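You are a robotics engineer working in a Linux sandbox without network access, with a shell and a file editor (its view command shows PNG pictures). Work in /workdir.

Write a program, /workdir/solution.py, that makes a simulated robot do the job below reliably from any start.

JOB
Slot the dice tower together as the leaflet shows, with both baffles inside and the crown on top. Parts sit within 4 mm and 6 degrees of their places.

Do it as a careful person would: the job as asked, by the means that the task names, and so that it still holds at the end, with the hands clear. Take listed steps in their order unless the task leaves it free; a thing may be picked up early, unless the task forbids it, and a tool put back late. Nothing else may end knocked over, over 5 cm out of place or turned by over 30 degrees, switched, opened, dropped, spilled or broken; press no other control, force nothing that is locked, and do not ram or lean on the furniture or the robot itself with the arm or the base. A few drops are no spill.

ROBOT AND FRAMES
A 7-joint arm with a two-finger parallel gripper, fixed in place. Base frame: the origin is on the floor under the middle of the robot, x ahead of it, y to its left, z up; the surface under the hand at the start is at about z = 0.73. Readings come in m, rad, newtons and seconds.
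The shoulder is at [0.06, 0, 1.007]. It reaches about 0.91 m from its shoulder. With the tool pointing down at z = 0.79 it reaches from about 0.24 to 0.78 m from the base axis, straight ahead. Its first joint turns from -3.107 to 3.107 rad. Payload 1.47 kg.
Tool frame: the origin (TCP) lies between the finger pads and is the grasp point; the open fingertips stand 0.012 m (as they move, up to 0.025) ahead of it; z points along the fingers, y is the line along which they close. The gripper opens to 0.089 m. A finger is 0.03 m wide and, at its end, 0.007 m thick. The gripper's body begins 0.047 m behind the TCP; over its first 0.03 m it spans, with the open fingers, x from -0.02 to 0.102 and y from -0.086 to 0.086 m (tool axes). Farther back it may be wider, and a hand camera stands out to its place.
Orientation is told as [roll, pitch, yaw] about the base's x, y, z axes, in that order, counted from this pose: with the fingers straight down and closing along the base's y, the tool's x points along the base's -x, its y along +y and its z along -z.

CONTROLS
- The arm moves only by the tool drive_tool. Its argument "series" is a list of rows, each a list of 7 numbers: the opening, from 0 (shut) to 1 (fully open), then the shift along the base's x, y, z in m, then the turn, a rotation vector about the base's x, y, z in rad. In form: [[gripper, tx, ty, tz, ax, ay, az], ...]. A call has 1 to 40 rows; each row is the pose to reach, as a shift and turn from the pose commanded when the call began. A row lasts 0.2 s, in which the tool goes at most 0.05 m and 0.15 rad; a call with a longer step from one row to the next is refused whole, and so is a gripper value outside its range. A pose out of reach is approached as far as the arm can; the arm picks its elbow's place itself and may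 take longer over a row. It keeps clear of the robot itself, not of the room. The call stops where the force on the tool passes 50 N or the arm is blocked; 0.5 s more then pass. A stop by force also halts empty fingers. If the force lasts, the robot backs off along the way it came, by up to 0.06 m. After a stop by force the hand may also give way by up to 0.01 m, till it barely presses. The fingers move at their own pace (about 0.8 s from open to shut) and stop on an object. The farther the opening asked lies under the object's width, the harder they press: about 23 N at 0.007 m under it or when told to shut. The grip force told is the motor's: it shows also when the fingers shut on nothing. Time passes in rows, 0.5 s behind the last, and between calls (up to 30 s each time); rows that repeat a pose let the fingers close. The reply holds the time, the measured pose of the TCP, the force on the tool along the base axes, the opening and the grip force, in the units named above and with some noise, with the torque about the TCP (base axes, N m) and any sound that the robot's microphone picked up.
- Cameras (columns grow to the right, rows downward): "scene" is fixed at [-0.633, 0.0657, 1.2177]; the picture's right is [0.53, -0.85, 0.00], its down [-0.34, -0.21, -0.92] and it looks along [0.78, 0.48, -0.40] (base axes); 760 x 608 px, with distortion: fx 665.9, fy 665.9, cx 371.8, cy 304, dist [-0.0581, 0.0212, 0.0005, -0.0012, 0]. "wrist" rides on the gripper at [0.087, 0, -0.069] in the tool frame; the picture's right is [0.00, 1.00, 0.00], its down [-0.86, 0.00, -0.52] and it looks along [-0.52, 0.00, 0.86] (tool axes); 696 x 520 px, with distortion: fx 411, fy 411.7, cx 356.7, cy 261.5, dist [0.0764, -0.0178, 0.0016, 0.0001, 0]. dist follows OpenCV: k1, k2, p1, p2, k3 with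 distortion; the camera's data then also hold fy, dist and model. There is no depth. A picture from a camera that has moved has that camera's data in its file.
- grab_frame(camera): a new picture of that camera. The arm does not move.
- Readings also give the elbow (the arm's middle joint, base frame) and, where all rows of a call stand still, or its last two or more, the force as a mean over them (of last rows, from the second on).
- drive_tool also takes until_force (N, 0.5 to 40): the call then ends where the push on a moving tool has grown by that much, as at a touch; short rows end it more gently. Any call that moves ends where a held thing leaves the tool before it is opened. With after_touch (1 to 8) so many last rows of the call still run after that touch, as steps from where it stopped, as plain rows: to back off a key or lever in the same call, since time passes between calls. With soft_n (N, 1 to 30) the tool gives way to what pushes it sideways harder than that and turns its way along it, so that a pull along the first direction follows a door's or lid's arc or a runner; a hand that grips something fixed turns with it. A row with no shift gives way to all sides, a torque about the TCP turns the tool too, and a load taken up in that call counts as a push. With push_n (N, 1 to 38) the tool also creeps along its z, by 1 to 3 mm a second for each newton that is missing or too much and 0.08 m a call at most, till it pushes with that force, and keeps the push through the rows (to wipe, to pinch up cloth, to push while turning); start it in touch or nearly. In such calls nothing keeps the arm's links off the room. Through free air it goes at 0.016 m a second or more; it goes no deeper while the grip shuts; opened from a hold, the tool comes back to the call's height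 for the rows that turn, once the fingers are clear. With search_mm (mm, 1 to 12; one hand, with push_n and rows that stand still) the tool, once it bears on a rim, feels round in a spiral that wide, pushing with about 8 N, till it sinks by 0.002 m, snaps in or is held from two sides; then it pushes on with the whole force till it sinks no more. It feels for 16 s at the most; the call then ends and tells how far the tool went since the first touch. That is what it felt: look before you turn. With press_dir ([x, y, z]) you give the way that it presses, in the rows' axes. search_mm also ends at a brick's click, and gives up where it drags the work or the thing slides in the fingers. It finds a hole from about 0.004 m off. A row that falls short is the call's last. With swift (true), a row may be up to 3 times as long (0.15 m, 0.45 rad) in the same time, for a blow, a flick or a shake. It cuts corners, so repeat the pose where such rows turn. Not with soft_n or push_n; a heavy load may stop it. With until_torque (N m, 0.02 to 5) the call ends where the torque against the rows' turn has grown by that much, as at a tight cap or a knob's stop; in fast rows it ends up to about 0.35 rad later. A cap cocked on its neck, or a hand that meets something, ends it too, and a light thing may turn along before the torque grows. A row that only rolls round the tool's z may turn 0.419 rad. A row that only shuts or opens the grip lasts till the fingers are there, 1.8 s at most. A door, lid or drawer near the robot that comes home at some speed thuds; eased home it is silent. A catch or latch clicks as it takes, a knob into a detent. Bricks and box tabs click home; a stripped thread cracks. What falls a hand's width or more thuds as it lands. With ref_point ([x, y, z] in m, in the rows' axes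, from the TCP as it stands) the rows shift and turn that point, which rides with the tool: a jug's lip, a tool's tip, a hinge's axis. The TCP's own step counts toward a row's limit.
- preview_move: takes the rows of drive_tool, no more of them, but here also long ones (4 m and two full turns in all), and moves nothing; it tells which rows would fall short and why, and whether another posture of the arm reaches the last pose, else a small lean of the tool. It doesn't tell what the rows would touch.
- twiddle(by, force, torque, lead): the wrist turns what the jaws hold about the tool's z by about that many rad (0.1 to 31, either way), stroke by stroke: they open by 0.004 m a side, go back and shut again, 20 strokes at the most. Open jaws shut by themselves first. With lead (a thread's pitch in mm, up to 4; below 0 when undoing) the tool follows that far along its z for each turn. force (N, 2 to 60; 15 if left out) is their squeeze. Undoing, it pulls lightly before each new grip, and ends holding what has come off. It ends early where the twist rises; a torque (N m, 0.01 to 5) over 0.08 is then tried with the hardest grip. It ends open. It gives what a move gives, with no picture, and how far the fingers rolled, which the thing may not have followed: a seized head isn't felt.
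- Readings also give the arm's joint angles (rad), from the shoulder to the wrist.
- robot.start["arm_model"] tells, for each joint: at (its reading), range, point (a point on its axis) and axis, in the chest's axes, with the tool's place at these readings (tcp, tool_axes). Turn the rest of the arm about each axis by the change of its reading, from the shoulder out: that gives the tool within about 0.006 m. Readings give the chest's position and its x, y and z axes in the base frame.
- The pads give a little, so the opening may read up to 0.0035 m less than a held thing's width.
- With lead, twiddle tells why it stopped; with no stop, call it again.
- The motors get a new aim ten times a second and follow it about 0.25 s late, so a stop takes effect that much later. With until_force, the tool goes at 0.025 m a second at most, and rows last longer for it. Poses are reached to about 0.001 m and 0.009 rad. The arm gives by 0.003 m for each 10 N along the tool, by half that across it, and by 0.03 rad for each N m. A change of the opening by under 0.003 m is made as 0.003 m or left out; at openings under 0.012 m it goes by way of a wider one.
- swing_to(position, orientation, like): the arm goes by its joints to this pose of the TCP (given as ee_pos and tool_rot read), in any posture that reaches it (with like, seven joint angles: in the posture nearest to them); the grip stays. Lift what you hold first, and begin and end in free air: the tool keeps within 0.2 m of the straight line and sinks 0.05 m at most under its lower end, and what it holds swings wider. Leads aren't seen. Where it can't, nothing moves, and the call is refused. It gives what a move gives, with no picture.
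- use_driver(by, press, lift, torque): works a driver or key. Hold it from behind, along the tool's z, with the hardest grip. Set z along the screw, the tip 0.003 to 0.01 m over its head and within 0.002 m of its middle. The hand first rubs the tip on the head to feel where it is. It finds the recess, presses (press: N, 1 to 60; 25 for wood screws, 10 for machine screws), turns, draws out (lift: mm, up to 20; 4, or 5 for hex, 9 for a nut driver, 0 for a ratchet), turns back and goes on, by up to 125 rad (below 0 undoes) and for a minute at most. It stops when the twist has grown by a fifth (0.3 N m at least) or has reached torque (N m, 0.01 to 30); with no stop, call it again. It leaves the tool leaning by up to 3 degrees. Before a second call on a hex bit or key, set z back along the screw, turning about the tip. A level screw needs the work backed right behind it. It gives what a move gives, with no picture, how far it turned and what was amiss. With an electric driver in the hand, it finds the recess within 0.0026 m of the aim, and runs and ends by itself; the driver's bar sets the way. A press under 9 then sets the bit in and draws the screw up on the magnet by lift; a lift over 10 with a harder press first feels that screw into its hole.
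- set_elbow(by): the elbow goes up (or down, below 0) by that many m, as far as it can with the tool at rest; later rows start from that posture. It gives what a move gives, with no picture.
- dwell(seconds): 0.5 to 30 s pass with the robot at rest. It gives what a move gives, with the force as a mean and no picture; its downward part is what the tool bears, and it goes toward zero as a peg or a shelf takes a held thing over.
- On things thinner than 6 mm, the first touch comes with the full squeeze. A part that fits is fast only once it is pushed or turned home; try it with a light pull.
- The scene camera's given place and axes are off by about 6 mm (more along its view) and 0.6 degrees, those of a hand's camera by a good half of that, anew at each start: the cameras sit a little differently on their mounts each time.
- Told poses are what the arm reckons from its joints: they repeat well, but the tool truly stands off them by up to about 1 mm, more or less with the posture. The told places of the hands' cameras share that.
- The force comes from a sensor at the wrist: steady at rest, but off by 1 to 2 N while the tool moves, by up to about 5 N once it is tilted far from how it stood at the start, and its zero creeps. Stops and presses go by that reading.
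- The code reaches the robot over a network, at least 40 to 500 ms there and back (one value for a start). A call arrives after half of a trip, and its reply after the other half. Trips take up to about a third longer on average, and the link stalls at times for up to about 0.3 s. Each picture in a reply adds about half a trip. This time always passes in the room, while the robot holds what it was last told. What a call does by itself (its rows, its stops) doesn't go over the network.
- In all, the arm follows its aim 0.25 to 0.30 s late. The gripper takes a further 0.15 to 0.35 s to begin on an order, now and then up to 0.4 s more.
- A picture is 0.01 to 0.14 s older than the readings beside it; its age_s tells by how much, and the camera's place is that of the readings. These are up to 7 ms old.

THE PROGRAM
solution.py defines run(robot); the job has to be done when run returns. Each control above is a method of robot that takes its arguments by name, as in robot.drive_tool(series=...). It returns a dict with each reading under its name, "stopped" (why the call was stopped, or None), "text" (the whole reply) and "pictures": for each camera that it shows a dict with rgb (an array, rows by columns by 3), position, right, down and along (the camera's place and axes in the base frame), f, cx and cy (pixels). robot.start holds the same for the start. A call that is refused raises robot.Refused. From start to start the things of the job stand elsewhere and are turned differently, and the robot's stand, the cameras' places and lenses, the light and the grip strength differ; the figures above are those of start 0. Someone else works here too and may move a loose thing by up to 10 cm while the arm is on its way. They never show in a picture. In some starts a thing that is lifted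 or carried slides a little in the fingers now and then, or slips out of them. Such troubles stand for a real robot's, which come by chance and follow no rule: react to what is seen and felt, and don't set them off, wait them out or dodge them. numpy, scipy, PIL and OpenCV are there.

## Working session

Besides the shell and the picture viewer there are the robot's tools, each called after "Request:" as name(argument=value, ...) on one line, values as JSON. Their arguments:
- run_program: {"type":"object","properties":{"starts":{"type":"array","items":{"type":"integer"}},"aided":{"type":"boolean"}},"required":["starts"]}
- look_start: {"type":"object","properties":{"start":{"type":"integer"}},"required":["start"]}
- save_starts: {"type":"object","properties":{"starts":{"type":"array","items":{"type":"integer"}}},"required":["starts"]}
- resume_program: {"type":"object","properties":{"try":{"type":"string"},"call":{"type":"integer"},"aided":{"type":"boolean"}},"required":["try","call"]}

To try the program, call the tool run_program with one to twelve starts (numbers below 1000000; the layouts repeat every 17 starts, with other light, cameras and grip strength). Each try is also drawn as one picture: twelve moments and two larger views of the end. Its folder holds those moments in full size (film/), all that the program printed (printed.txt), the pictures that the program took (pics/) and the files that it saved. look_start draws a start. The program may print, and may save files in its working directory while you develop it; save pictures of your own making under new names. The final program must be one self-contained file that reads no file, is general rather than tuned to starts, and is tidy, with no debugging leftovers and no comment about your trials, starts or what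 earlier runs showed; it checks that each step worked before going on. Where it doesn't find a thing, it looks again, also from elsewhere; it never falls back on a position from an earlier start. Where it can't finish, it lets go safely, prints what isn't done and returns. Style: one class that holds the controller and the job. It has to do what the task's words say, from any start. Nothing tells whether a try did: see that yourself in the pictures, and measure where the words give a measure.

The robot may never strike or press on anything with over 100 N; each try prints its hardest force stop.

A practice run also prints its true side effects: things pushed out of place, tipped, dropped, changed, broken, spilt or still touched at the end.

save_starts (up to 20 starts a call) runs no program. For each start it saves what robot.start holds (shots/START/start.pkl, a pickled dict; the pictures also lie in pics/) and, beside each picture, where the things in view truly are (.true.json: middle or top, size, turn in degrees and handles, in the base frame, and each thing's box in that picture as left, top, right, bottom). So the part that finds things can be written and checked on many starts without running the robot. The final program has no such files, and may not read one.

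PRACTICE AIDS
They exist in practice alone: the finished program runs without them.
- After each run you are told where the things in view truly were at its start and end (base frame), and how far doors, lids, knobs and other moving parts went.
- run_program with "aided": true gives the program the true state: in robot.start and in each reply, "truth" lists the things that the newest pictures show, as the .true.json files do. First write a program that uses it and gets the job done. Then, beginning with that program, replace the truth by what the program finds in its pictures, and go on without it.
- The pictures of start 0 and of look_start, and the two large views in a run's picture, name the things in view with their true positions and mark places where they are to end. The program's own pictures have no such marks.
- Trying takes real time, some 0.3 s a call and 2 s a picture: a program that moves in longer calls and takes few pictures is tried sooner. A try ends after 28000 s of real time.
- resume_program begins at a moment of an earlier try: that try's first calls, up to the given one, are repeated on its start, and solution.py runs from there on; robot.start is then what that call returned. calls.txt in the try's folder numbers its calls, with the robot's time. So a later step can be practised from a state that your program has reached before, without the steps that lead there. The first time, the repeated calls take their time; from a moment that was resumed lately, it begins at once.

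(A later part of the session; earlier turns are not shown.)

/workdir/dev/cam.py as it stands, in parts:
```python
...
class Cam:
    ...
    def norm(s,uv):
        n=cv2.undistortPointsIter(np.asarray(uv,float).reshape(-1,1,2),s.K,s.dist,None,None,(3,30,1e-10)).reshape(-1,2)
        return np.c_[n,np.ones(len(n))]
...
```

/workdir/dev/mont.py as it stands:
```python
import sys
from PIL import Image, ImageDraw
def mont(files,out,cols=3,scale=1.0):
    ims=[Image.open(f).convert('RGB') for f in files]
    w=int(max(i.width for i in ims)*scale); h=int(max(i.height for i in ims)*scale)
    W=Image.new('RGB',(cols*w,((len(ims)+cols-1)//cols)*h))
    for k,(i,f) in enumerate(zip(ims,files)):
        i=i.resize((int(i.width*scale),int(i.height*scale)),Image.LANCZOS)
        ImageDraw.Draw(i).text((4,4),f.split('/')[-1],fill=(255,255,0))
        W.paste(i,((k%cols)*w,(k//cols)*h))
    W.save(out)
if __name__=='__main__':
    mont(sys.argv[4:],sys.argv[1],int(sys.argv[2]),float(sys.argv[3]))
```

Request:
run_program(starts=[12], aided=true)

```text
start 12: the program ran to its end; ended at 138 s after 92 calls; force stops 0; side effects: none; picture: runs/004_start12/film.png
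truly, at the start (base frame, m): dice tower base middle [0.031, 0.626, 0.772], turned -3.0 degrees; slotted side wall middle [-0.183, 0.661, 0.844], turned -3.0 degrees; slotted side wall middle [0.247, 0.641, 0.844], turned -3.0 degrees; yellow baffle middle [-0.191, 0.479, 0.76], turned -3.0 degrees; yellow baffle middle [0.238, 0.459, 0.76], turned -3.0 degrees; blue end panel middle [-0.186, 0.591, 0.832], turned -3.0 degrees; red end panel middle [0.244, 0.571, 0.806], turned -3.0 degrees; tower crown middle [-0.001, 0.437, 0.755], turned 138.0 degrees; red mailer left inner wall middle [0.427, 0.502, 0.731], turned to 0.0 degrees (shut 90.0, open 0.0); green felt board middle [0.028, 0.571, 0.742], turned -3.0 degrees; red mailer left wall top middle [0.463, 0.502, 0.731], turned to 0.0 degrees (shut 90.0, open 0.0)
truly, at the end (base frame, m): dice tower base middle [0.031, 0.626, 0.772], turned -3.0 degrees; slotted side wall middle [-0.183, 0.658, 0.844], turned -3.0 degrees; slotted side wall middle [-0.142, 0.713, 0.76], turned -86.0 degrees; yellow baffle middle [-0.191, 0.479, 0.76], turned -3.0 degrees; yellow baffle middle [0.238, 0.459, 0.76], turned -3.0 degrees; blue end panel middle [-0.186, 0.591, 0.832], turned -3.0 degrees; red end panel middle [0.244, 0.571, 0.806], turned -3.0 degrees; tower crown middle [-0.001, 0.438, 0.755], turned 138.0 degrees; green felt board middle [0.028, 0.571, 0.742], turned -3.0 degrees; dice tower leaflet middle [0.046, 0.899, 0.863], turned 4.0 degrees
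truly, parts that move: red mailer left inner wall turns from 90 (shut) to 0 (open) degrees: 0 at the start, 0 to 0 on the way, 0 at the end; red mailer left wall top turns from 90 (shut) to 0 (open) degrees: 0 at the start, 0 to 0 on the way, 0 at the end; red mailer left outer wall turns from 90 (shut) to 0 (open) degrees: -0 at the start, -0 to -0 on the way, -0 at the end; red mailer left back ear turns from 90 (shut) to 0 (open) degrees: 0 at the start, 0 to 0 on the way, 0 at the end; red mailer left lid wing turns from 90 (shut) to 0 (open) degrees: 0 at the start, 0 to 0 on the way, 0 at the end; red mailer left front ear turns from 90 (shut) to 0 (open) degrees: -0 at the start, -0 to -0 on the way, -0 at the end; red mailer back wall turns from 90 (shut) to 0 (open) degrees: -0 at the start, -0 to -0 on the way, -0 at the end; red mailer front wall turns from 90 (shut) to 0 (open) degrees: 0 at the start, 0 to 0 on the way, 0 at the end
4]
wrist_torque: [0.02, -0.04, 0.0]
width: 0.006
grasp_force: 26.9
joint angles: [1.934, 0.71, -0.49, 1.075, 0.258, 1.368, 1.977]
elbow: [0.003, 0.22, 1.1989]
joints allow a turn about the tool's z of: [0.0, -5.411]
chest position: [-0.0, 0.0001, 1.0069]
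chest axes: [[1.0, 0.0, 0.0], [0.0, 1.0, 0.0], [0.0, 0.0, 1.0]]
stopped in row 5: the force on the tool changed by as much as was asked; the commanded pose now lies on the row's line, as far along as the tool got
go [-0.023  0.667  0.961] [-183.    0.    0.] err mm [44.1 -8.2 18.6] rot [  3.64  -2.74 -23.9 ] [1.934, 0.71, -0.49, 1.075, 0.258, 1.368, 1.977] [-0.2, 0.0, 0.4] 0.006 26.9 []
clock: 131.5
ee_pos: [0.0219, 0.6596, 0.9794]
tool_rot: [-0.075, 0.028, 2.676]
ft_force: [-0.3, 0.3, 0.3]
wrist_torque: [0.08, 0.02, 0.0]
width: 0.006
grasp_force: 27.7
joint angles: [1.934, 0.71, -0.489, 1.079, 0.258, 1.365, 1.977]
elbow: [0.003, 0.22, 1.1989]
joints allow a turn about the tool's z of: [0.0, -5.411]
chest position: [-0.0, 0.0001, 1.0069]
chest axes: [[1.0, 0.0, 0.0], [0.0, 1.0, 0.0], [0.0, 0.0, 1.0]]
stopped in row 4: the force on the tool changed by as much as was asked; the commanded pose now lies on the row's line, as far along as the tool got
go [-0.023  0.667  0.955] [-183.    0.    0.] err mm [44.4 -7.9 24.4] rot [  3.78  -2.66 -23.9 ] [1.934, 0.71, -0.489, 1.079, 0.258, 1.365, 1.977] [-0.3, 0.3, 0.3] 0.006 27.7 []
clock: 133.2
ee_pos: [0.0219, 0.6598, 0.9793]
tool_rot: [-0.075, 0.03, 2.676]
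ft_force: [-0.2, 0.3, 0.5]
wrist_torque: [0.08, 0.02, 0.01]
width: 0.006
grasp_force: 26.9
joint angles: [1.932, 0.71, -0.487, 1.077, 0.257, 1.365, 1.977]
elbow: [0.003, 0.22, 1.1989]
joints allow a turn about the tool's z of: [0.0, -5.411]
chest position: [-0.0, 0.0001, 1.0069]
chest axes: [[1.0, 0.0, 0.0], [0.0, 1.0, 0.0], [0.0, 0.0, 1.0]]
stopped in row 5: the force on the tool changed by as much as was asked; the commanded pose now lies on the row's line, as far along as the tool got
go [-0.023  0.667  0.945] [-183.    0.    0.] err mm [44.4 -7.7 34.3] rot [  3.75  -2.77 -23.9 ] [1.932, 0.71, -0.487, 1.077, 0.257, 1.365, 1.977] [-0.2, 0.3, 0.5] 0.006 26.9 []
go [-0.023  0.667  0.945] [-183.    0.    0.] err mm [44.4 -7.7 34.3] rot [  3.75  -2.77 -23.9 ] [1.932, 0.71, -0.487, 1.077, 0.257, 1.365, 1.977] [0.0, -0.1, 0.1] 0.0268 0.1 []
go [-0.023  0.667  1.05 ] [-183.    0.    0.] err mm [44.6 -9.5 21.6] rot [  3.68  -2.57 -23.74] [1.765, 0.881, -0.429, 0.469, 0.281, 1.772, 2.018] [0.0, -0.3, 0.5] 0.0268 0.0 []
```

```bash
cd /workdir; grep -E '^(go|stopped|row|[a-z ]*short)' runs/004_start12/printed.txt | cut -c1-200 | tail -62; ls runs/004_start12/pics/*.png | xargs -n1 basename | tr '\n' ' '
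```

```text
go [-0.01   0.571  1.136] [ 0. 20.  0.] err mm [-0.6 -0.4 -0. ] rot [-0.11 -0.    0.15] [1.374, 0.407, 0.253, 1.077, 0.251, 1.656, -1.513] [0.2, -0.1, 0.1] 0.0888 0.1 []
go [-0.01   0.571  1.136] [ 0. 20.  0.] err mm [-0.4 -0.6 -0.3] rot [-0.11  0.11  0.15] [1.374, 0.405, 0.253, 1.08, 0.251, 1.655, -1.515] [0.2, -0.2, 0.0] 0.0888 0.0 []
go [0.028 0.609 1.136] [-90.  20.   0.] err mm [-0.6 -0.3 -0.3] rot [-0.12  0.16 -0.24] [1.522, 0.197, 0.126, 1.433, -0.051, 1.168, 0.087] [0.1, -0.3, 0.0] 0.0888 0.0 []
go [0.028 0.609 1.136] [-90.  20.   0.] err mm [-0.7 -0.3 -0.5] rot [-0.12  0.11 -0.03] [1.522, 0.197, 0.126, 1.433, -0.051, 1.168, 0.084] [0.2, -0.3, 0.1] 0.0888 0.1 []
go [0.066 0.571 1.136] [-180.   20.    0.] err mm [ 0.1 -0.3 -0.7] rot [-0.11  0.    0.05] [1.78, 0.431, -0.105, 1.021, -0.305, 1.726, 1.641] [0.5, 0.8, 0.0] 0.0888 0.1 []
go [0.066 0.571 1.136] [-180.   20.    0.] err mm [-0.2  0.  -0.3] rot [-0.    0.    0.21] [1.78, 0.429, -0.105, 1.025, -0.307, 1.723, 1.639] [0.2, 0.1, 0.0] 0.0888 0.1 []
go [0.094 0.637 0.971] [-135.    0.    0.] err mm [ 0.4  0.5 -0.3] rot [-0.16  0.   -0.28] [1.473, 0.618, 0.068, 1.173, -0.04, 1.356, 0.756] [0.1, -0.1, -0.1] 0.0888 0.0 []
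go [-0.066  0.665  0.951] [-45. -10.   0.] err mm [43.8 -7.9  5.4] rot [  2.45   1.58 -24.27] [1.66, 1.052, 0.192, 0.447, -0.19, 1.772, -0.192] [0.1, 0.1, 0.4] 0.0888 0.1 []
go [0.243 0.571 1.05 ] [-273.    0.    0.] err mm [43.5 -8.2  5. ] rot [ -2.83  -3.25 -24.14] [1.611, 0.632, -0.702, 1.023, 0.321, 1.634, 3.063] [0.1, 0.0, 0.0] 0.0271 0.0 []
go [0.243 0.571 0.914] [-273.    0.    0.] err mm [43.2 -8.9  4.6] rot [ -2.95  -3.28 -24.02] [1.695, 0.634, -0.67, 1.431, 0.326, 1.243, 3.042] [-0.1, -0.2, -0.1] 0.0271 0.0 []
go [0.243 0.571 0.864] [-273.    0.    0.] err mm [44.  -8.4  4.8] rot [ -2.84  -3.31 -24.03] [1.707, 0.691, -0.672, 1.499, 0.379, 1.134, 3.016] [0.1, 0.0, 0.1] 0.0271 0.0 []
go [0.243 0.571 0.864] [-273.    0.    0.] err mm [43.9 -8.4  4.9] rot [ -2.84  -3.31 -24.03] [1.707, 0.691, -0.672, 1.499, 0.379, 1.134, 3.016] [0.0, -0.1, 0.0] 0.0 22.6 []
go [0.243 0.571 0.894] [-273.    0.    0.] err mm [44.  -8.8  4.6] rot [ -2.84  -3.31 -24.03] [1.709, 0.658, -0.682, 1.463, 0.354, 1.199, 3.026] [0.1, 0.1, 0.1] 0.0 22.6 []
go [0.243 0.571 1.   ] [-273.    0.    0.] err mm [43.5 -8.7  4.9] rot [ -2.84  -3.31 -24.03] [1.665, 0.6, -0.695, 1.225, 0.302, 1.468, 3.058] [0.0, -0.2, 0.1] 0.0 22.8 []
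go [0.4  0.3  1.08] [-225.    0.    0.] err mm [43.4 -9.5  4.7] rot [  0.87  -4.32 -24.01] [1.499, -0.059, -0.799, 1.765, -0.096, 1.363, 1.92] [0.1, -0.3, 0.0] 0.0 21.8 []
go [0.4  0.3  1.08] [-225.    0.  -25.] err mm [43.7 -8.6  5.2] rot [  7.92   2.98 -23.08] [1.463, -0.469, -0.693, 2.218, -0.461, 0.836, 2.206] [-0.1, 0.0, 0.0] 0.0 22.4 []
go [0.4  0.3  1.08] [-225.    0.   25.] err mm [43.  -8.2  5. ] rot [ -6.27 -11.51 -20.29] [1.285, 0.515, -0.894, 1.161, 0.213, 1.979, 1.63] [0.0, -0.3, 0.0] 0.0 22.4 []
go [0.243 0.571 1.   ] [-273.    0.    0.] err mm [43.6 -8.3  4.4] rot [ -3.01  -3.51 -23.85] [1.803, 0.7, -0.963, 1.21, 0.482, 1.518, 2.964] [-0.1, 0.0, 0.0] 0.0 22.1 []
go [0.243 0.571 0.889] [-273.    0.    0.] err mm [43.2 -8.8  4.3] rot [ -3.1   -3.42 -23.79] [1.847, 0.759, -0.904, 1.456, 0.531, 1.244, 2.927] [-0.2, -0.3, -0.1] 0.0 22.6 []
go [0.243 0.571 0.862] [-273.    0.    0.] err mm [43.4 -8.8  4.3] rot [ -3.01  -3.51 -23.85] [1.857, 0.801, -0.909, 1.487, 0.574, 1.196, 2.906] [0.2, -0.2, 0.2] 0.0 22.0 []
go [0.243 0.571 0.862] [-273.    0.    0.] err mm [43.3 -8.8  4.5] rot [ -3.01  -3.51 -23.85] [1.857, 0.799, -0.909, 1.487, 0.574, 1.196, 2.906] [0.0, -0.1, 0.2] 0.0268 0.1 []
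go [0.243 0.571 1.05 ] [-273.    0.    0.] err mm [43.3 -8.5  5.8] rot [ -2.89  -3.54 -23.85] [1.71, 0.7, -0.923, 1.012, 0.464, 1.67, 2.991] [0.2, -0.2, 0.0] 0.0268 0.1 []
go [0.238 0.459 1.05 ] [-273.    0.    0.] err mm [43.4 -9.4  4.5] rot [ -2.76  -3.45 -23.97] [2.21, 0.244, -1.203, 1.658, 0.157, 1.421, 3.025] [0.0, -0.2, 0.1] 0.0268 0.2 []
go [0.238 0.459 0.834] [-273.    0.    0.] err mm [43.8 -9.   4.8] rot [ -2.76  -3.45 -23.97] [2.04, 0.497, -0.977, 2.035, 0.438, 0.895, 2.864] [-0.1, -0.1, 0.3] 0.0268 0.0 []
go [0.238 0.459 0.784] [-273.    0.    0.] err mm [43.2 -8.9  4.6] rot [ -2.79  -3.56 -23.97] [1.962, 0.59, -0.873, 2.054, 0.534, 0.796, 2.81] [0.2, -0.2, 0.1] 0.0268 0.0 []
go [0.238 0.459 0.784] [-273.    0.    0.] err mm [43.2 -8.8  4.8] rot [ -2.76  -3.45 -23.97] [1.962, 0.59, -0.873, 2.054, 0.534, 0.796, 2.81] [0.0, -0.2, 0.2] 0.0 23.1 []
go [0.238 0.459 0.814] [-273.    0.    0.] err mm [43.4 -8.5  5.2] rot [ -2.76  -3.45 -23.97] [2.019, 0.541, -0.949, 2.044, 0.487, 0.86, 2.834] [0.0, -0.2, 0.0] 0.0 22.8 []
go [0.238 0.459 0.95 ] [-273.    0.    0.] err mm [43.9 -8.9  5.5] rot [ -2.7   -3.47 -23.92] [2.18, 0.305, -1.145, 1.894, 0.223, 1.155, 2.99] [-0.1, 0.0, -0.1] 0.0 22.7 []
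go [0.45 0.25 1.08] [-225.    0.    0.] err mm [43.2 -9.1  4.3] rot [  0.43  -4.68 -23.87] [2.218, -0.284, -1.501, 1.703, -0.349, 1.412, 1.963] [0.0, 0.0, -0.1] 0.0 22.0 []
go [0.45 0.25 1.08] [-225.    0.  -25.] err mm [43.3 -9.1  4.8] rot [  7.94   2.74 -22.92] [1.674, -0.606, -0.97, 2.155, -0.642, 0.911, 2.176] [-0.1, 0.1, 0.3] 0.0 22.7 []
go [0.45 0.25 1.08] [-135.    0.    0.] err mm [43.8 -8.9  5.3] rot [  4.3    0.79 -24.04] [2.361, -0.738, -1.34, 1.634, -0.681, 1.613, 0.641] [0.1, 0.0, 0.0] 0.0 22.6 []
go [0.238 0.459 0.95 ] [-273.    0.    0.] err mm [43.1 -8.5  4.3] rot [ -3.19  -3.52 -23.9 ] [2.271, 0.412, -1.285, 1.881, 0.344, 1.19, 2.904] [0.1, -0.1, -0.1] 0.0 23.1 []
go [0.238 0.459 0.809] [-273.    0.    0.] err mm [43.  -8.8  4.4] rot [ -3.19  -3.52 -23.78] [2.068, 0.604, -1.007, 2.033, 0.567, 0.885, 2.78] [0.2, 0.1, 0.1] 0.0 22.8 []
go [0.238 0.459 0.782] [-273.    0.    0.] err mm [43.6 -8.4  4.8] rot [ -3.19  -3.52 -23.78] [2.023, 0.651, -0.948, 2.039, 0.618, 0.836, 2.752] [0.3, -0.4, 0.2] 0.0 22.5 []
go [0.238 0.459 0.782] [-273.    0.    0.] err mm [43.6 -8.4  4.9] rot [ -3.19  -3.52 -23.78] [2.023, 0.649, -0.948, 2.039, 0.618, 0.836, 2.752] [0.0, -0.2, 0.0] 0.0268 0.0 []
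go [0.238 0.459 1.05 ] [-273.    0.    0.] err mm [44.  -8.7  5.7] rot [ -2.77  -3.51 -23.91] [2.274, 0.311, -1.314, 1.648, 0.227, 1.438, 2.971] [0.2, -0.2, 0.1] 0.0268 0.1 []
go [0.247 0.641 1.05 ] [-183.    0.    0.] err mm [44.  -8.7  4.2] rot [  3.45  -2.76 -23.96] [1.374, 0.96, -0.639, 0.41, 0.497, 1.768, 1.581] [0.0, 0.0, 0.2] 0.0268 0.0 []
go [0.247 0.641 0.989] [-183.    0.    0.] err mm [43.7 -8.7  4.2] rot [  3.34  -2.73 -23.9 ] [1.583, 0.81, -0.703, 0.944, 0.461, 1.457, 1.499] [0.2, -0.1, 0.2] 0.0268 0.1 []
go [0.247 0.641 0.939] [-183.    0.    0.] err mm [43.8 -8.6  4.9] rot [  3.44  -2.81 -23.9 ] [1.627, 0.806, -0.691, 1.103, 0.463, 1.312, 1.478] [0.1, 0.0, 0.3] 0.0268 0.1 []
go [0.247 0.641 0.939] [-183.    0.    0.] err mm [ 43.8 -10.3   5.1] rot [  2.4   -2.7  -23.34] [1.614, 0.819, -0.686, 1.077, 0.459, 1.342, 1.471] [0.2, -2.7, 1.6] 0.0115 28.0 []
go [0.247 0.641 0.969] [-183.    0.    0.] err mm [44.  -8.8  4.2] rot [  3.42  -2.87 -23.9 ] [1.599, 0.801, -0.688, 1.016, 0.449, 1.393, 1.494] [0.1, -0.1, -0.6] 0.006 27.4 []
go [0.247 0.641 1.   ] [-183.    0.    0.] err mm [43.5 -9.2  4.7] rot [  3.42  -2.87 -23.9 ] [1.559, 0.808, -0.677, 0.899, 0.442, 1.489, 1.513] [0.0, 0.0, -0.5] 0.006 26.8 []
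go [0.133 0.666 1.05 ] [-183.    0.    0.] err mm [43.  -8.4  5. ] rot [  3.45  -2.75 -23.9 ] [1.597, 0.888, -0.611, 0.55, 0.428, 1.716, 1.744] [-0.2, -0.1, -0.3] 0.006 27.5 []
go [0.073 0.469 1.1  ] [-183.    0.    0.] err mm [43.5 -8.9  4.6] rot [  3.31  -2.84 -23.96] [2.321, -0.129, -0.78, 1.758, -0.152, 1.429, 2.025] [0.1, -0.1, -0.4] 0.006 26.6 []
go [0.4  0.3  1.13] [-135.    0.    0.] err mm [43.9 -8.8  4.4] rot [  4.46   0.75 -24.15] [2.436, -0.592, -1.321, 1.548, -0.545, 1.658, 0.702] [-0.1, -0.1, -0.7] 0.006 27.2 []
go [0.4  0.3  1.13] [-135.    0.   25.] err mm [43.5 -8.2  4.7] rot [ 11.45  -6.32 -20.5 ] [2.463, -0.351, -1.344, 1.627, -0.726, 1.662, 0.721] [0.0, -0.2, -0.4] 0.006 28.1 []
go [0.4  0.3  1.13] [-135.    0.  -25.] err mm [43.8 -9.   5.1] rot [ -2.88   7.85 -23.  ] [2.403, -0.82, -1.319, 1.532, -0.347, 1.609, 0.682] [-0.2, 0.0, -0.7] 0.006 27.3 []
go [0.076 0.519 1.08 ] [-183.    0.    0.] err mm [44.9 -8.8  5.3] rot [  3.4   -2.98 -23.89] [2.3, 0.115, -0.878, 1.625, 0.033, 1.388, 1.887] [0.0, -0.2, -0.6] 0.006 28.0 []
go [-0.023  0.667  1.05 ] [-183.    0.    0.] err mm [44.  -9.2  4.7] rot [  3.37  -3.09 -23.83] [1.868, 0.827, -0.583, 0.661, 0.361, 1.679, 1.974] [0.1, -0.4, -0.9] 0.006 27.7 []
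go [-0.023  0.667  0.976] [-183.    0.    0.] err mm [44.3 -8.3  4.6] rot [  3.37  -3.09 -23.89] [1.934, 0.719, -0.496, 1.059, 0.26, 1.382, 1.977] [-0.1, -0.1, -0.6] 0.006 26.9 []
stopped in row 5: the force on the tool changed by as much as was asked; the commanded pose now lies on the row's line, as far along as the tool got
go [-0.023  0.667  0.967] [-183.    0.    0.] err mm [43.7 -8.4 12.6] rot [  3.78  -3.08 -23.94] [1.941, 0.709, -0.496, 1.08, 0.255, 1.365, 1.979] [0.0, -0.1, -0.1] 0.006 27.4 []
stopped in row 5: the force on the tool changed by as much as was asked; the commanded pose now lies on the row's line, as far along as the tool got
go [-0.023  0.667  0.961] [-183.    0.    0.] err mm [44.1 -8.2 18.6] rot [  3.64  -2.74 -23.9 ] [1.934, 0.71, -0.49, 1.075, 0.258, 1.368, 1.977] [-0.2, 0.0, 0.4] 0.006 26.9 []
stopped in row 4: the force on the tool changed by as much as was asked; the commanded pose now lies on the row's line, as far along as the tool got
go [-0.023  0.667  0.955] [-183.    0.    0.] err mm [44.4 -7.9 24.4] rot [  3.78  -2.66 -23.9 ] [1.934, 0.71, -0.489, 1.079, 0.258, 1.365, 1.977] [-0.3, 0.3, 0.3] 0.006 27.7 []
stopped in row 5: the force on the tool changed by as much as was asked; the commanded pose now lies on the row's line, as far along as the tool got
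go [-0.023  0.667  0.945] [-183.    0.    0.] err mm [44.4 -7.7 34.3] rot [  3.75  -2.77 -23.9 ] [1.932, 0.71, -0.487, 1.077, 0.257, 1.365, 1.977] [-0.2, 0.3, 0.5] 0.006 26.9 []
go [-0.023  0.667  0.945] [-183.    0.    0.] err mm [44.4 -7.7 34.3] rot [  3.75  -2.77 -23.9 ] [1.932, 0.71, -0.487, 1.077, 0.257, 1.365, 1.977] [0.0, -0.1, 0.1] 0.0268 0.1 []
go [-0.023  0.667  1.05 ] [-183.    0.    0.] err mm [44.6 -9.5 21.6] rot [  3.68  -2.57 -23.74] [1.765, 0.881, -0.429, 0.469, 0.281, 1.772, 2.018] [0.0, -0.3, 0.5] 0.0268 0.0 []
000_scene.png 000_wrist.png 003_wrist.png 007_wrist.png 011_wrist.png 013_wrist.png 016_wrist.png 020_wrist.png 022_wrist.png 025_wrist.png 027_wrist.png 031_scene.png 032_wrist.png 034_scene.png 036_scene.png 039_wrist.png 047_wrist.png 049_wrist.png 052_wrist.png 054_wrist.png 058_scene.png 059_wrist.png 061_scene.png 063_scene.png 067_wrist.png 074_wrist.png 077_wrist.png 079_wrist.png 082_wrist.png 088_scene.png 089_wrist.png 091_scene.png 093_scene.png 098_wrist.png 099_scene.png 104_wrist.png 108_wrist.png 109_scene.png 
```

View /workdir/runs/004_start12/film.png

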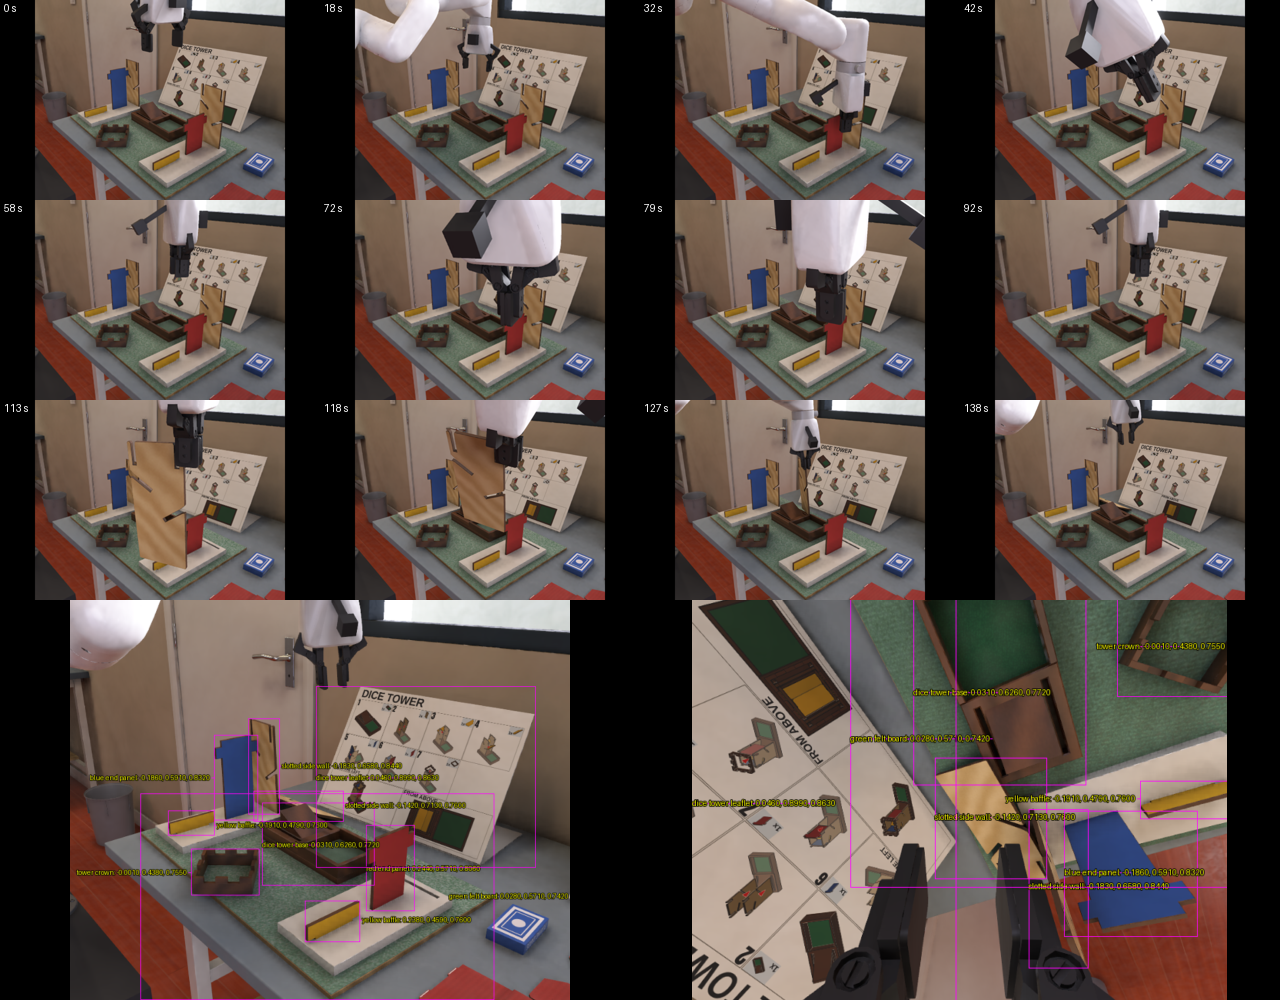

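```bash
cd /workdir; cat > dev/explore_base.py <<'EOF'
import numpy as np, time, pickle
from scipy.spatial.transform import Rotation as Rot
R0 = np.diag([-1.,1.,-1.])
def rot_of(rpy): return Rot.from_euler('xyz', rpy).as_matrix() @ R0
def Rz(a): return Rot.from_euler('z',a).as_matrix()
def Ry(a): return Rot.from_euler('y',a).as_matrix()
def Rx(a): return Rot.from_euler('x',a).as_matrix()
D=np.radians
CAM=np.array([0.087,0,-0.069]); ALONG=np.array([-0.517,0,0.856])
class A:
    def __init__(s,robot):
        s.r=robot; s.last=robot.start
        s.p=np.array(robot.start['ee_pos']); s.R=rot_of(robot.start['tool_rot']); s.g=1.0
        s.e=np.array([0.,0,0]); s.log=[]
    def ori(s,e): return Rz(e[0])@Ry(e[1])@Rx(e[2])@R0
    def shot(s,*cs):
        for c in cs:
            r=s.r.grab_frame(camera=c)
            s.log.append({k:(v if k!='pictures' else {c:{a:b for a,b in v[c].items() if a!='rgb'}}) for k,v in r.items()})
            pickle.dump(s.log,open('log.pkl','wb'))
    def go(s,p,e=None,g=None,step=0.04,hold=1,verbose=False,**kw):
        p=np.array(p,float); e=s.e if e is None else np.array(e,float)
        if g is not None: s.g=g
        n=int(np.ceil(max(np.linalg.norm(p-s.p)/step,np.abs(e-s.e).sum()/0.14,1)))
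        poses=[(s.p+(p-s.p)*k/n,s.ori(s.e+(e-s.e)*k/n)) for k in range(1,n+1)]
        poses+=[poses[-1]]*hold
        while poses:
            part,poses=poses[:40],poses[40:]
            rows=[[s.g,*(q-s.p),*Rot.from_matrix(R@s.R.T).as_rotvec()] for q,R in part]
            s.last=s.r.drive_tool(series=[[float(v) for v in r] for r in rows],**kw)
            s.p,s.R=part[-1]
            err=np.array(s.last['ee_pos'])-s.p; er=np.degrees(Rot.from_matrix(rot_of(s.last['tool_rot'])@s.R.T).as_rotvec())
            if s.last['stopped'] or verbose: print('  stopped:',s.last['stopped'])
            if s.last['stopped'] or np.linalg.norm(err)>0.004 or np.linalg.norm(er)>1.5:
                print(s.last['text'].split('\n')[-1])
                s.p=np.array(s.last['ee_pos'])
                if not s.last['stopped']: raise RuntimeError('short')
                break
        s.e=e
        print('go',np.round(p,3),np.round(np.degrees(e)),'err',np.round(err*1e3,1),np.round(er,1),np.round(s.last['joint angles'],1).tolist(),s.last['ft_force'],s.last['width'],s.last['grasp_force'])
        return s.last
    def look(s,target,dist,e,via=1.05):
        e=D(e); R=s.ori(e)
        p=np.array(target)-dist*R@ALONG-R@CAM
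        if via:
            if s.p[2]<via: s.go([*s.p[:2],via],hold=0)
            s.go([*p[:2],max(via,p[2])],e,hold=0)
        s.go(p,e)
        s.shot('wrist')
EOF
cat dev/explore_base.py > solution.py; cat >> solution.py <<'EOF'
def run(robot):
    a=A(robot); shot=a.shot
    ob=np.array([0.118,0.479]); yb=D(-2.4)
    def bp(x,y,z): return np.r_[ob+Rz(yb)[:2,:2]@[x,y],z]
    a.look(bp(0,0,0.74),0.5,[0,20,0]); a.look(bp(0,0,0.74),0.5,[-90,20,0]); a.look(bp(0,0,0.74),0.5,[-180,20,0])
    a.look(bp(0,0,0.74),0.35,[-135,0,0],via=0);a.look(bp(0,0,0.74),0.35,[-45,-10,0],via=0)
    show=np.array([0.47,0.25,1.13])
    def pick(p,yaw,lift):
        a.go([*p[:2],1.05],[yaw,0,0],g=0.3)
        a.go(p+[0,0,0.05]); shot('wrist')
        a.go(p,step=0.01); shot('wrist')
        a.go(p,g=0.0,hold=5); shot('wrist')
        a.go(p+[0,0,0.03],step=0.005); shot('wrist')
        a.go([*p[:2],lift])
    def put(p,yaw,lift):
        a.go([*p[:2],lift],[yaw,0,0]); a.go(p+[0,0,0.025]); shot('wrist')
        a.go(p-[0,0,0.003],step=0.004,until_force=5,verbose=True); a.go(a.p,g=0.3,hold=3); a.go([*p[:2],1.05])
    p=bp(0.215,0.01,0.864); pick(p,yb+D(-270),1.0); a.go(show+[0,0,-0.05],[D(-225),0,0]); shot('scene','wrist'); a.go(show+[0,0,-0.05],[D(-225),0,D(-25)]); shot('scene'); put(p,yb+D(-270),1.0)
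    p=bp(0.215,-0.102,0.784); pick(p,yb+D(-270),0.95); a.go(show+[0.08,-0.05,-0.1],[D(-225),0,0]); shot('scene','wrist'); a.go(show+[0.08,-0.05,-0.1],[D(-225),0,D(-25)]); shot('scene'); a.go(show+[0.08,-0.05,-0.1],[D(-135),0,0]); shot('scene'); put(p,yb+D(-270),0.95)
    r=robot.set_elbow(by=0.3); print(r['text'])
    p=bp(0.215,0.08,0.939); pick(p,yb+D(-180),1.0); a.go(bp(0.1,0.1,1.05)); a.go(bp(0.05,-0.1,1.10)); a.go(show,[D(-225),0,0]); shot('scene','wrist'); a.go(show,[D(-225),0,D(-25)]); shot('scene')
    a.go(bp(0.05,-0.05,1.08),[yb+D(-180),0,0])
    p=bp(-0.055,0.055+0.039,0.951); a.go([*p[:2],1.05]); a.go(p+[0,0,0.025]); shot('wrist','scene')
    a.go(p-[0,0,0.008],step=0.002,until_force=5,verbose=True); shot('wrist'); a.go(a.p,g=0.3,hold=3); a.go([*p[:2],1.05]); shot('wrist','scene')
    a.go(a.p,g=1)
    W=bp(-0.055,0.094,0.87)
    a.look(W,0.22,[60,-30,0]); a.look(W,0.22,[30,-25,0]); a.look(W+[0,0,-0.03],0.22,[70,-35,0])
EOF
```

```text
(no output)
```

Request:
run_program(starts=[11], aided=true)

```text
start 11: the program ran to its end; ended at 137 s after 99 calls; force stops 0; side effects: none; picture: runs/005_start11/film.png
truly, at the start (base frame, m): dice tower base middle [0.12, 0.534, 0.772], turned -2.0 degrees; slotted side wall middle [-0.093, 0.568, 0.844], turned -2.0 degrees; slotted side wall middle [0.336, 0.55, 0.844], turned -2.0 degrees; yellow baffle middle [-0.101, 0.386, 0.76], turned -2.0 degrees; yellow baffle middle [0.329, 0.368, 0.76], turned -2.0 degrees; blue end panel middle [-0.096, 0.498, 0.832], turned -2.0 degrees; red end panel middle [0.333, 0.48, 0.806], turned -2.0 degrees; tower crown middle [0.104, 0.319, 0.755], turned 100.0 degrees; green felt board middle [0.118, 0.479, 0.742], turned -2.0 degrees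; dice tower leaflet middle [0.142, 0.808, 0.863], turned -3.0 degrees; blue card deck middle [0.508, 0.58, 0.739], turned 4.0 degrees; red mailer left inner wall middle [0.527, 0.402, 0.731], turned to 0.0 degrees (shut 90.0, open 0.0)
truly, at the end (base frame, m): dice tower base middle [0.12, 0.534, 0.772], turned -2.0 degrees; slotted side wall middle [-0.094, 0.568, 0.844], turned -2.0 degrees; slotted side wall middle [0.066, 0.572, 0.856], turned -2.0 degrees; yellow baffle middle [-0.101, 0.386, 0.76], turned -2.0 degrees; yellow baffle middle [0.328, 0.368, 0.76], turned -2.0 degrees; blue end panel middle [-0.097, 0.498, 0.832], turned -2.0 degrees; red end panel middle [0.333, 0.48, 0.806], turned -2.0 degrees; tower crown middle [0.103, 0.319, 0.755], turned 100.0 degrees; green felt board middle [0.118, 0.479, 0.742], turned -2.0 degrees; dice tower leaflet middle [0.142, 0.808, 0.863], turned -3.0 degrees
truly, parts that move: red mailer left inner wall turns from 90 (shut) to 0 (open) degrees: 0 at the start, 0 to 0 on the way, 0 at the end; red mailer left back ear turns from 90 (shut) to 0 (open) degrees: 0 at the start, 0 to 0 on the way, 0 at the end; red mailer left lid wing turns from 90 (shut) to 0 (open) degrees: 0 at the start, 0 to 0 on the way, 0 at the end; red mailer back wall turns from 90 (shut) to 0 (open) degrees: -0 at the start, -0 to -0 on the way, -0 at the end; red mailer left front ear turns from 90 (shut) to 0 (open) degrees: -0 at the start, -0 to -0 on the way, -0 at the end; red mailer left wall top turns from 90 (shut) to 0 (open) degrees: 0 at the start, 0 to 0 on the way, 0 at the end; red mailer left outer wall turns from 90 (shut) to 0 (open) degrees: -0 at the start, -0 to -0 on the way, -0 at the end; red mailer front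 wall turns from 90 (shut) to 0 (open) degrees: 0 at the start, 0 to 0 on the way, 0 at the end
.9, -0.3, -1.1] 0.006 19.1
go [0.166 0.427 1.08 ] [-182.    0.    0.] err [-1.   0.2 -0.7] [0.  0.2 0.2] [0.9, -0.1, 0.4, 1.9, 0.1, 1.4, 1.3] [0.2, 0.3, -0.5] 0.006 19.4
go [0.067 0.575 1.05 ] [-182.    0.    0.] err [-0.6  0.3 -0.6] [0.1 0.2 0.1] [1.2, 0.4, 0.5, 1.4, -0.2, 1.4, 1.7] [0.0, 0.3, -0.7] 0.006 19.4
go [0.067 0.575 0.976] [-182.    0.    0.] err [-0.2  0.2 -0.3] [0.  0.2 0.1] [1.2, 0.4, 0.5, 1.6, -0.2, 1.2, 1.7] [-0.4, 0.1, -0.5] 0.006 18.8
  stopped: stopped in row 14: the force on the tool changed by as much as was asked; the commanded pose now lies on the row's line, as far along as the tool got
stopped in row 14: the force on the tool changed by as much as was asked; the commanded pose now lies on the row's line, as far along as the tool got
go [0.067 0.575 0.943] [-182.    0.    0.] err [ 0.1  1.  11.6] [0.  0.1 0.1] [1.2, 0.4, 0.5, 1.6, -0.2, 1.2, 1.7] [0.1, -0.2, 0.5] 0.006 19.4
go [0.067 0.576 0.955] [-182.    0.    0.] err [0.  0.  0.1] [0.  0.1 0.1] [1.2, 0.4, 0.5, 1.6, -0.2, 1.2, 1.7] [-0.1, 0.0, 0.3] 0.0267 0.0
go [0.067 0.575 1.05 ] [-182.    0.    0.] err [-0.6 -1.4  0.3] [0.  0.1 0.1] [1.2, 0.4, 0.5, 1.4, -0.2, 1.4, 1.7] [-0.1, -0.2, -0.1] 0.0267 0.1
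go [0.067 0.575 1.05 ] [-182.    0.    0.] err [-0.5 -1.4  0. ] [0.  0.1 0.1] [1.2, 0.4, 0.5, 1.4, -0.2, 1.4, 1.7] [0.1, -0.1, -0.1] 0.0885 0.0
go [0.026 0.503 1.05 ] [ 60. -30.   0.] err [-0.1 -0.7  0.5] [-0.  -0.2 -0.2] [0.9, -0.3, 0.8, 2.2, -0.2, 0.8, -2.4] [-0.5, -0.4, -0.3] 0.0885 0.1
go [0.026 0.503 0.96 ] [ 60. -30.   0.] err [-0.7 -1.1  0.2] [-0.  -0.2  0.3] [0.8, -0.2, 0.9, 2.3, -0.4, 0.5, -2.2] [-0.3, -0.5, -0.4] 0.0885 0.1
go [0.026 0.503 1.05 ] [ 60. -30.   0.] err [ 0. -1.  0.] [ 0.  -0.1  0.3] [0.9, -0.3, 0.8, 2.2, -0.2, 0.7, -2.4] [-0.5, 0.0, -0.1] 0.0885 0.1
go [0.002 0.538 1.05 ] [ 30. -25.   0.] err [-0.7 -0.9  0.3] [ 0.1  0.1 -0. ] [0.9, 0.2, 1.1, 1.7, -0.6, 1.3, -1.6] [-0.9, 0.0, -0.5] 0.0885 0.0
go [0.002 0.538 0.967] [ 30. -25.   0.] err [-0.4 -0.3 -0.5] [0.1 0.  0.1] [0.9, 0.3, 1.0, 1.9, -0.7, 1.1, -1.4] [-0.4, -0.2, -0.3] 0.0885 0.0
go [0.002 0.538 1.05 ] [ 30. -25.   0.] err [ 0.3 -0.8  0.4] [0.1 0.1 0. ] [0.9, 0.2, 1.1, 1.7, -0.6, 1.3, -1.6] [0.0, -0.1, -0.2] 0.0885 0.0
go [0.036 0.49  1.05 ] [ 70. -35.   0.] err [ 0.  -0.9 -0.3] [ 0.4 -0.1  0.3] [1.0, -0.4, 0.6, 2.4, -0.0, 0.5, -2.7] [-0.9, -0.2, 0.3] 0.0885 0.0
go [0.036 0.49  0.922] [ 70. -35.   0.] err [-0.6 -0.6  0.3] [ 0.  -0.1  0.1] [0.7, -0.2, 1.0, 2.5, -0.4, 0.2, -2.3] [-0.7, -0.2, -0.3] 0.0885 0.0
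```

```bash
cd /workdir; R=runs/005_start11; grep -vE '^(clock|ee_pos|tool_rot|chest|wrist_t)' $R/printed.txt | cut -c1-170 | head -52; ls $R; ls $R/pics/*.png | xargs -n1 basename | tr '\n' ' '; python3 dev/mont.py pics/a.png 3 0.87 $(ls $R/pics/*scene.png | tail -n +2 | head -9)
```

```text
go [0.188 0.476 1.05 ] [0. 0. 0.] err [-0.1 -0.4 -0.9] [0. 0. 0.] [1.3, 0.0, 0.0, 1.8, 0.0, 1.3, -1.8] [0.4, 0.1, -0.3] 0.0888 0.0
go [0.08  0.479 1.136] [ 0. 20.  0.] err [-0.1  0.  -1. ] [-0.1 -0.2 -0.1] [1.3, 0.1, 0.1, 1.5, 0.3, 1.6, -1.8] [0.5, 0.9, -0.1] 0.0888 0.1
go [0.08  0.479 1.136] [ 0. 20.  0.] err [-0.1  0.   0.1] [ 0.2 -0.   0.1] [1.3, 0.1, 0.1, 1.5, 0.3, 1.6, -1.8] [0.4, 0.4, 0.1] 0.0888 0.1
go [0.118 0.517 1.136] [-90.  20.   0.] err [0.  0.7 0.1] [ 0.1  0.2 -0. ] [1.2, -0.1, 0.2, 1.8, 0.1, 1.1, -0.2] [-0.3, 0.0, -0.2] 0.0888 0.1
go [0.118 0.517 1.136] [-90.  20.   0.] err [0.1 0.3 0.1] [0.1 0.2 0.2] [1.2, -0.1, 0.2, 1.8, 0.1, 1.1, -0.2] [-0.2, 0.2, 0.3] 0.0888 0.0
go [0.156 0.479 1.136] [-180.   20.    0.] err [-0.3  0.3 -0.7] [-0.1 -0.2 -0.2] [1.1, 0.0, 0.4, 1.6, -0.4, 1.5, 1.6] [-0.4, -0.3, -0.5] 0.0888 0.1
go [0.156 0.479 1.136] [-180.   20.    0.] err [-0.3  0.3 -0. ] [-0.1 -0.3 -0. ] [1.1, 0.0, 0.4, 1.6, -0.4, 1.5, 1.6] [-0.3, -0.2, -0.8] 0.0888 0.2
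go [0.184 0.545 0.971] [-135.    0.    0.] err [-0.  -0.4 -0.5] [-0.   0.2  0.3] [1.1, 0.3, 0.3, 1.7, -0.1, 1.2, 0.6] [0.1, 0.5, -0.1] 0.0888 0.1
go [0.024 0.573 0.951] [-45. -10.   0.] err [-0.3 -0.  -0.1] [-0.1 -0.1  0.1] [1.3, 0.5, 0.6, 1.4, -0.4, 1.4, -0.5] [-0.2, 0.0, -0.6] 0.0888 0.1
go [0.333 0.48  1.05 ] [-272.    0.    0.] err [ 0.6 -0.2  0.2] [0.2 0.2 0.1] [1.0, 0.3, 0.0, 1.5, -0.0, 1.4, 2.7] [0.0, 0.0, -0.3] 0.0267 0.0
go [0.333 0.48  0.914] [-272.    0.    0.] err [ 0.1 -0.1 -0.5] [0.1 0.2 0.2] [1.1, 0.3, -0.0, 1.8, 0.0, 1.0, 2.6] [0.1, -0.4, -0.1] 0.0267 0.1
go [0.333 0.48  0.864] [-272.    0.    0.] err [-0.1 -0.3  0.2] [0.2 0.2 0.2] [1.1, 0.4, -0.0, 1.8, 0.0, 0.9, 2.6] [-0.2, 0.4, -0.1] 0.0264 0.0
go [0.333 0.48  0.864] [-272.    0.    0.] err [-0.  -0.5  0. ] [0.1 0.1 0.2] [1.1, 0.4, -0.0, 1.8, 0.0, 0.9, 2.6] [0.5, 0.2, -0.3] 0.006 19.0
go [0.333 0.48  0.894] [-272.    0.    0.] err [-0.6 -0.1  0.2] [0.1 0.2 0.2] [1.1, 0.3, -0.0, 1.8, 0.0, 1.0, 2.6] [-0.3, 0.1, -0.4] 0.006 18.8
go [0.333 0.48  1.   ] [-272.    0.    0.] err [-0.4  0.1  0.3] [0.1 0.2 0.2] [1.1, 0.3, -0.0, 1.6, 0.0, 1.3, 2.7] [-0.4, 0.3, -0.6] 0.006 19.0
go [0.47 0.25 1.08] [-225.    0.    0.] err [-0.3 -0.8 -0.4] [-0.1  0.2 -0. ] [0.7, 0.0, -0.2, 1.7, 0.0, 1.4, 1.3] [0.4, -0.1, -0.4] 0.006 19.4
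go [0.47 0.25 1.08] [-225.    0.  -25.] err [-0.7  0.   0.4] [-0.1 -0.1 -0. ] [0.8, -0.3, -0.2, 2.2, 0.0, 0.8, 1.3] [-0.8, 0.2, -0.8] 0.006 18.9
go [0.333 0.48  1.   ] [-272.    0.    0.] err [-0.3  0.2 -0.8] [-0.  -0.1  0.3] [0.9, 0.3, 0.2, 1.6, -0.0, 1.3, 2.7] [0.2, 0.3, -0.4] 0.006 19.5
go [0.333 0.48  0.889] [-272.    0.    0.] err [-0.3 -0.4 -0.8] [ 0.1 -0.1  0.3] [0.9, 0.4, 0.2, 1.8, -0.1, 1.0, 2.7] [-0.2, 0.4, -0.2] 0.006 18.8
  stopped: stopped in row 7: the force on the tool changed by as much as was asked; the commanded pose now lies on the row's line, as far along as the tool got
stopped in row 7: the force on the tool changed by as much as was asked; the commanded pose now lies on the row's line, as far along as the tool got
go [0.333 0.48  0.861] [-272.    0.    0.] err [ 0.1 -0.3 11.5] [-0.  -0.1  0.3] [0.9, 0.4, 0.2, 1.8, -0.1, 0.9, 2.7] [0.2, -0.3, 0.7] 0.006 19.2
go [0.333 0.48  0.872] [-272.    0.    0.] err [0.1 0.  0. ] [-0.  -0.1  0.3] [0.9, 0.4, 0.2, 1.8, -0.1, 0.9, 2.7] [0.0, -0.1, 0.0] 0.0267 0.1
go [0.333 0.48  1.05 ] [-272.    0.    0.] err [-0.4 -0.2  0.5] [ 0.1 -0.1  0.3] [0.9, 0.3, 0.2, 1.5, -0.0, 1.4, 2.7] [0.3, 0.2, -0.2] 0.0267 0.0
go [0.329 0.368 1.05 ] [-272.    0.    0.] err [-0.5 -0.4 -0.4] [ 0.1 -0.1  0.3] [0.8, -0.1, 0.1, 1.9, 0.0, 1.3, 2.5] [0.1, 0.0, 0.4] 0.0267 0.0
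go [0.329 0.368 0.834] [-272.    0.    0.] err [-0.6 -0.2 -0.3] [-0.  -0.1  0.3] [0.8, 0.2, 0.1, 2.3, -0.0, 0.7, 2.6] [0.0, 0.0, -0.2] 0.0267 0.2
go [0.329 0.368 0.784] [-272.    0.    0.] err [-0.6  0.  -0.1] [-0.  -0.1  0.3] [0.8, 0.3, 0.1, 2.3, -0.1, 0.6, 2.6] [0.4, 0.5, -0.2] 0.0267 0.1
go [0.329 0.368 0.784] [-272.    0.    0.] err [-0.1  0.1  0.3] [-0.  -0.2  0. ] [0.8, 0.3, 0.1, 2.3, -0.1, 0.6, 2.6] [1.3, 0.5, 0.6] 0.006 19.7
go [0.329 0.368 0.814] [-272.    0.    0.] err [-0.8  0.9 -0.5] [ 0.1 -0.1  0.1] [0.8, 0.2, 0.1, 2.3, -0.0, 0.7, 2.6] [0.2, -0.2, -0.6] 0.006 19.2
go [0.329 0.368 0.95 ] [-272.    0.    0.] err [-0.4 -0.3  0.1] [-0.  -0.1  0. ] [0.8, -0.0, 0.2, 2.1, 0.0, 1.0, 2.6] [0.1, 0.3, -0.2] 0.006 19.3
go [0.55 0.2  1.03] [-225.    0.    0.] err [ 0.2 -0.2 -0.1] [ 0.1 -0.2 -0.1] [0.5, 0.2, -0.1, 1.7, 0.0, 1.3, 1.2] [-0.4, 0.2, -0.3] 0.006 19.1
go [0.55 0.2  1.03] [-225.    0.  -25.] err [-0.6  0.2 -0.4] [-0.1 -0.1 -0. ] [0.4, -0.1, -0.1, 2.1, 0.3, 0.7, 1.0] [-0.5, -0.1, -0.3] 0.006 19.5
go [0.55 0.2  1.03] [-135.    0.    0.] err [ 0.2  0.6 -0.1] [0.2 0.  0.1] [0.4, 0.2, -0.1, 1.6, 0.0, 1.3, -0.4] [-0.1, 0.1, -0.3] 0.006 19.0
go [0.329 0.368 0.95 ] [-272.    0.    0.] err [-0.9 -0.1 -0.3] [0.  0.2 0.2] [0.7, -0.0, 0.2, 2.1, 0.0, 1.0, 2.5] [-0.1, 0.3, -0.5] 0.006 19.0
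go [0.329 0.368 0.809] [-272.    0.    0.] err [-0.9  0.   0.1] [0.  0.1 0.3] [0.8, 0.2, 0.1, 2.3, -0.0, 0.6, 2.6] [0.1, -0.2, 0.1] 0.006 19.0
  stopped: stopped in row 9: the force on the tool changed by as much as was asked; the commanded pose now lies on the row's line, as far along as the tool got
stopped in row 9: the force on the tool changed by as much as was asked; the commanded pose now lies on the row's line, as far along as the tool got
go [0.329 0.368 0.781] [-272.    0.    0.] err [-0.1  0.5  3.2] [0.  0.  0.1] [0.8, 0.3, 0.1, 2.3, -0.0, 0.6, 2.6] [0.3, -0.5, 0.5] 0.006 19.4
go [0.328 0.369 0.784] [-272.    0.    0.] err [0. 0. 0.] [0.  0.  0.1] [0.8, 0.3, 0.1, 2.3, -0.0, 0.6, 2.6] [0.1, -0.4, 0.0] 0.0267 0.1
go [0.329 0.368 1.05 ] [-272.    0.    0.] err [-0.5 -0.1  0.7] [ 0.1 -0.   0.1] [0.8, -0.1, 0.1, 1.9, 0.0, 1.3, 2.5] [0.1, 0.2, 0.0] 0.0267 0.0
ft_force: [0.0, 0.1, -0.1]
width: 0.0267
grasp_force: 0.0
joint angles: [0.813, -0.084, 0.12, 1.894, 0.012, 1.33, 2.541]
elbow: [0.0741, 0.024, 1.3029]
out of reach, approached as far as the arm can: row 1
go [0.336 0.55  1.05 ] [-182.    0.    0.] err [-0.1  0.3 -0.2] [ 0.1 -0.2  0.1] [0.9, 0.5, 0.3, 1.1, -0.2, 1.5, 1.2] [0.3, 0.0, -0.3] 0.0267 0.1
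go [0.336 0.55  0.989] [-182.    0.    0.] err [-0.4 -0.1 -0.1] [-0.  -0.1  0. ] [0.9, 0.5, 0.3, 1.3, -0.2, 1.3, 1.2] [-0.3, -0.1, -0.4] 0.0267 0.1
go [0.336 0.55  0.939] [-182.    0.    0.] err [ 0.   0.2 -0.5] [-0.  -0.1  0. ] [0.9, 0.5, 0.3, 1.4, -0.2, 1.2, 1.2] [0.0, 0.3, 0.1] 0.0267 0.0
go [0.336 0.55  0.939] [-182.    0.    0.] err [-0.1  0.2 -0.5] [-0.  -0.1  0. ] [0.9, 0.5, 0.3, 1.4, -0.2, 1.2, 1.2] [-0.2, 0.2, -0.1] 0.006 18.5
go [0.336 0.55  0.969] [-182.    0.    0.] err [ 0.  -0.3  0.1] [ 0.1 -0.2  0.1] [0.9, 0.5, 0.3, 1.3, -0.2, 1.3, 1.2] [0.0, 0.2, -0.7] 0.006 19.1
go [0.336 0.55  1.   ] [-182.    0.    0.] err [-0.2  0.6  0.1] [ 0.1 -0.2  0. ] [0.9, 0.5, 0.3, 1.3, -0.2, 1.4, 1.2] [-0.4, 0.0, -0.9] 0.006 19.5
calls.txt
film
film.png
log.pkl
pics
printed.txt
solution.py
000_scene.png 000_wrist.png 004_wrist.png 008_wrist.png 012_wrist.png 014_wrist.png 017_wrist.png 021_wrist.png 023_wrist.png 026_wrist.png 028_wrist.png 032_scene.png 033_wrist.png 035_scene.png 038_wrist.png 046_wrist.png 048_wrist.png 051_wrist.png 053_wrist.png 057_scene.png 058_wrist.png 060_scene.png 062_scene.png 066_wrist.png 075_wrist.png 077_wrist.png 079_wrist.png 082_wrist.png 088_scene.png 089_wrist.png 091_scene.png 096_wrist.png 097_scene.png 099_wrist.png 103_wrist.png 104_scene.png 109_wrist.png 113_wrist.png 118_wrist.png 
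```

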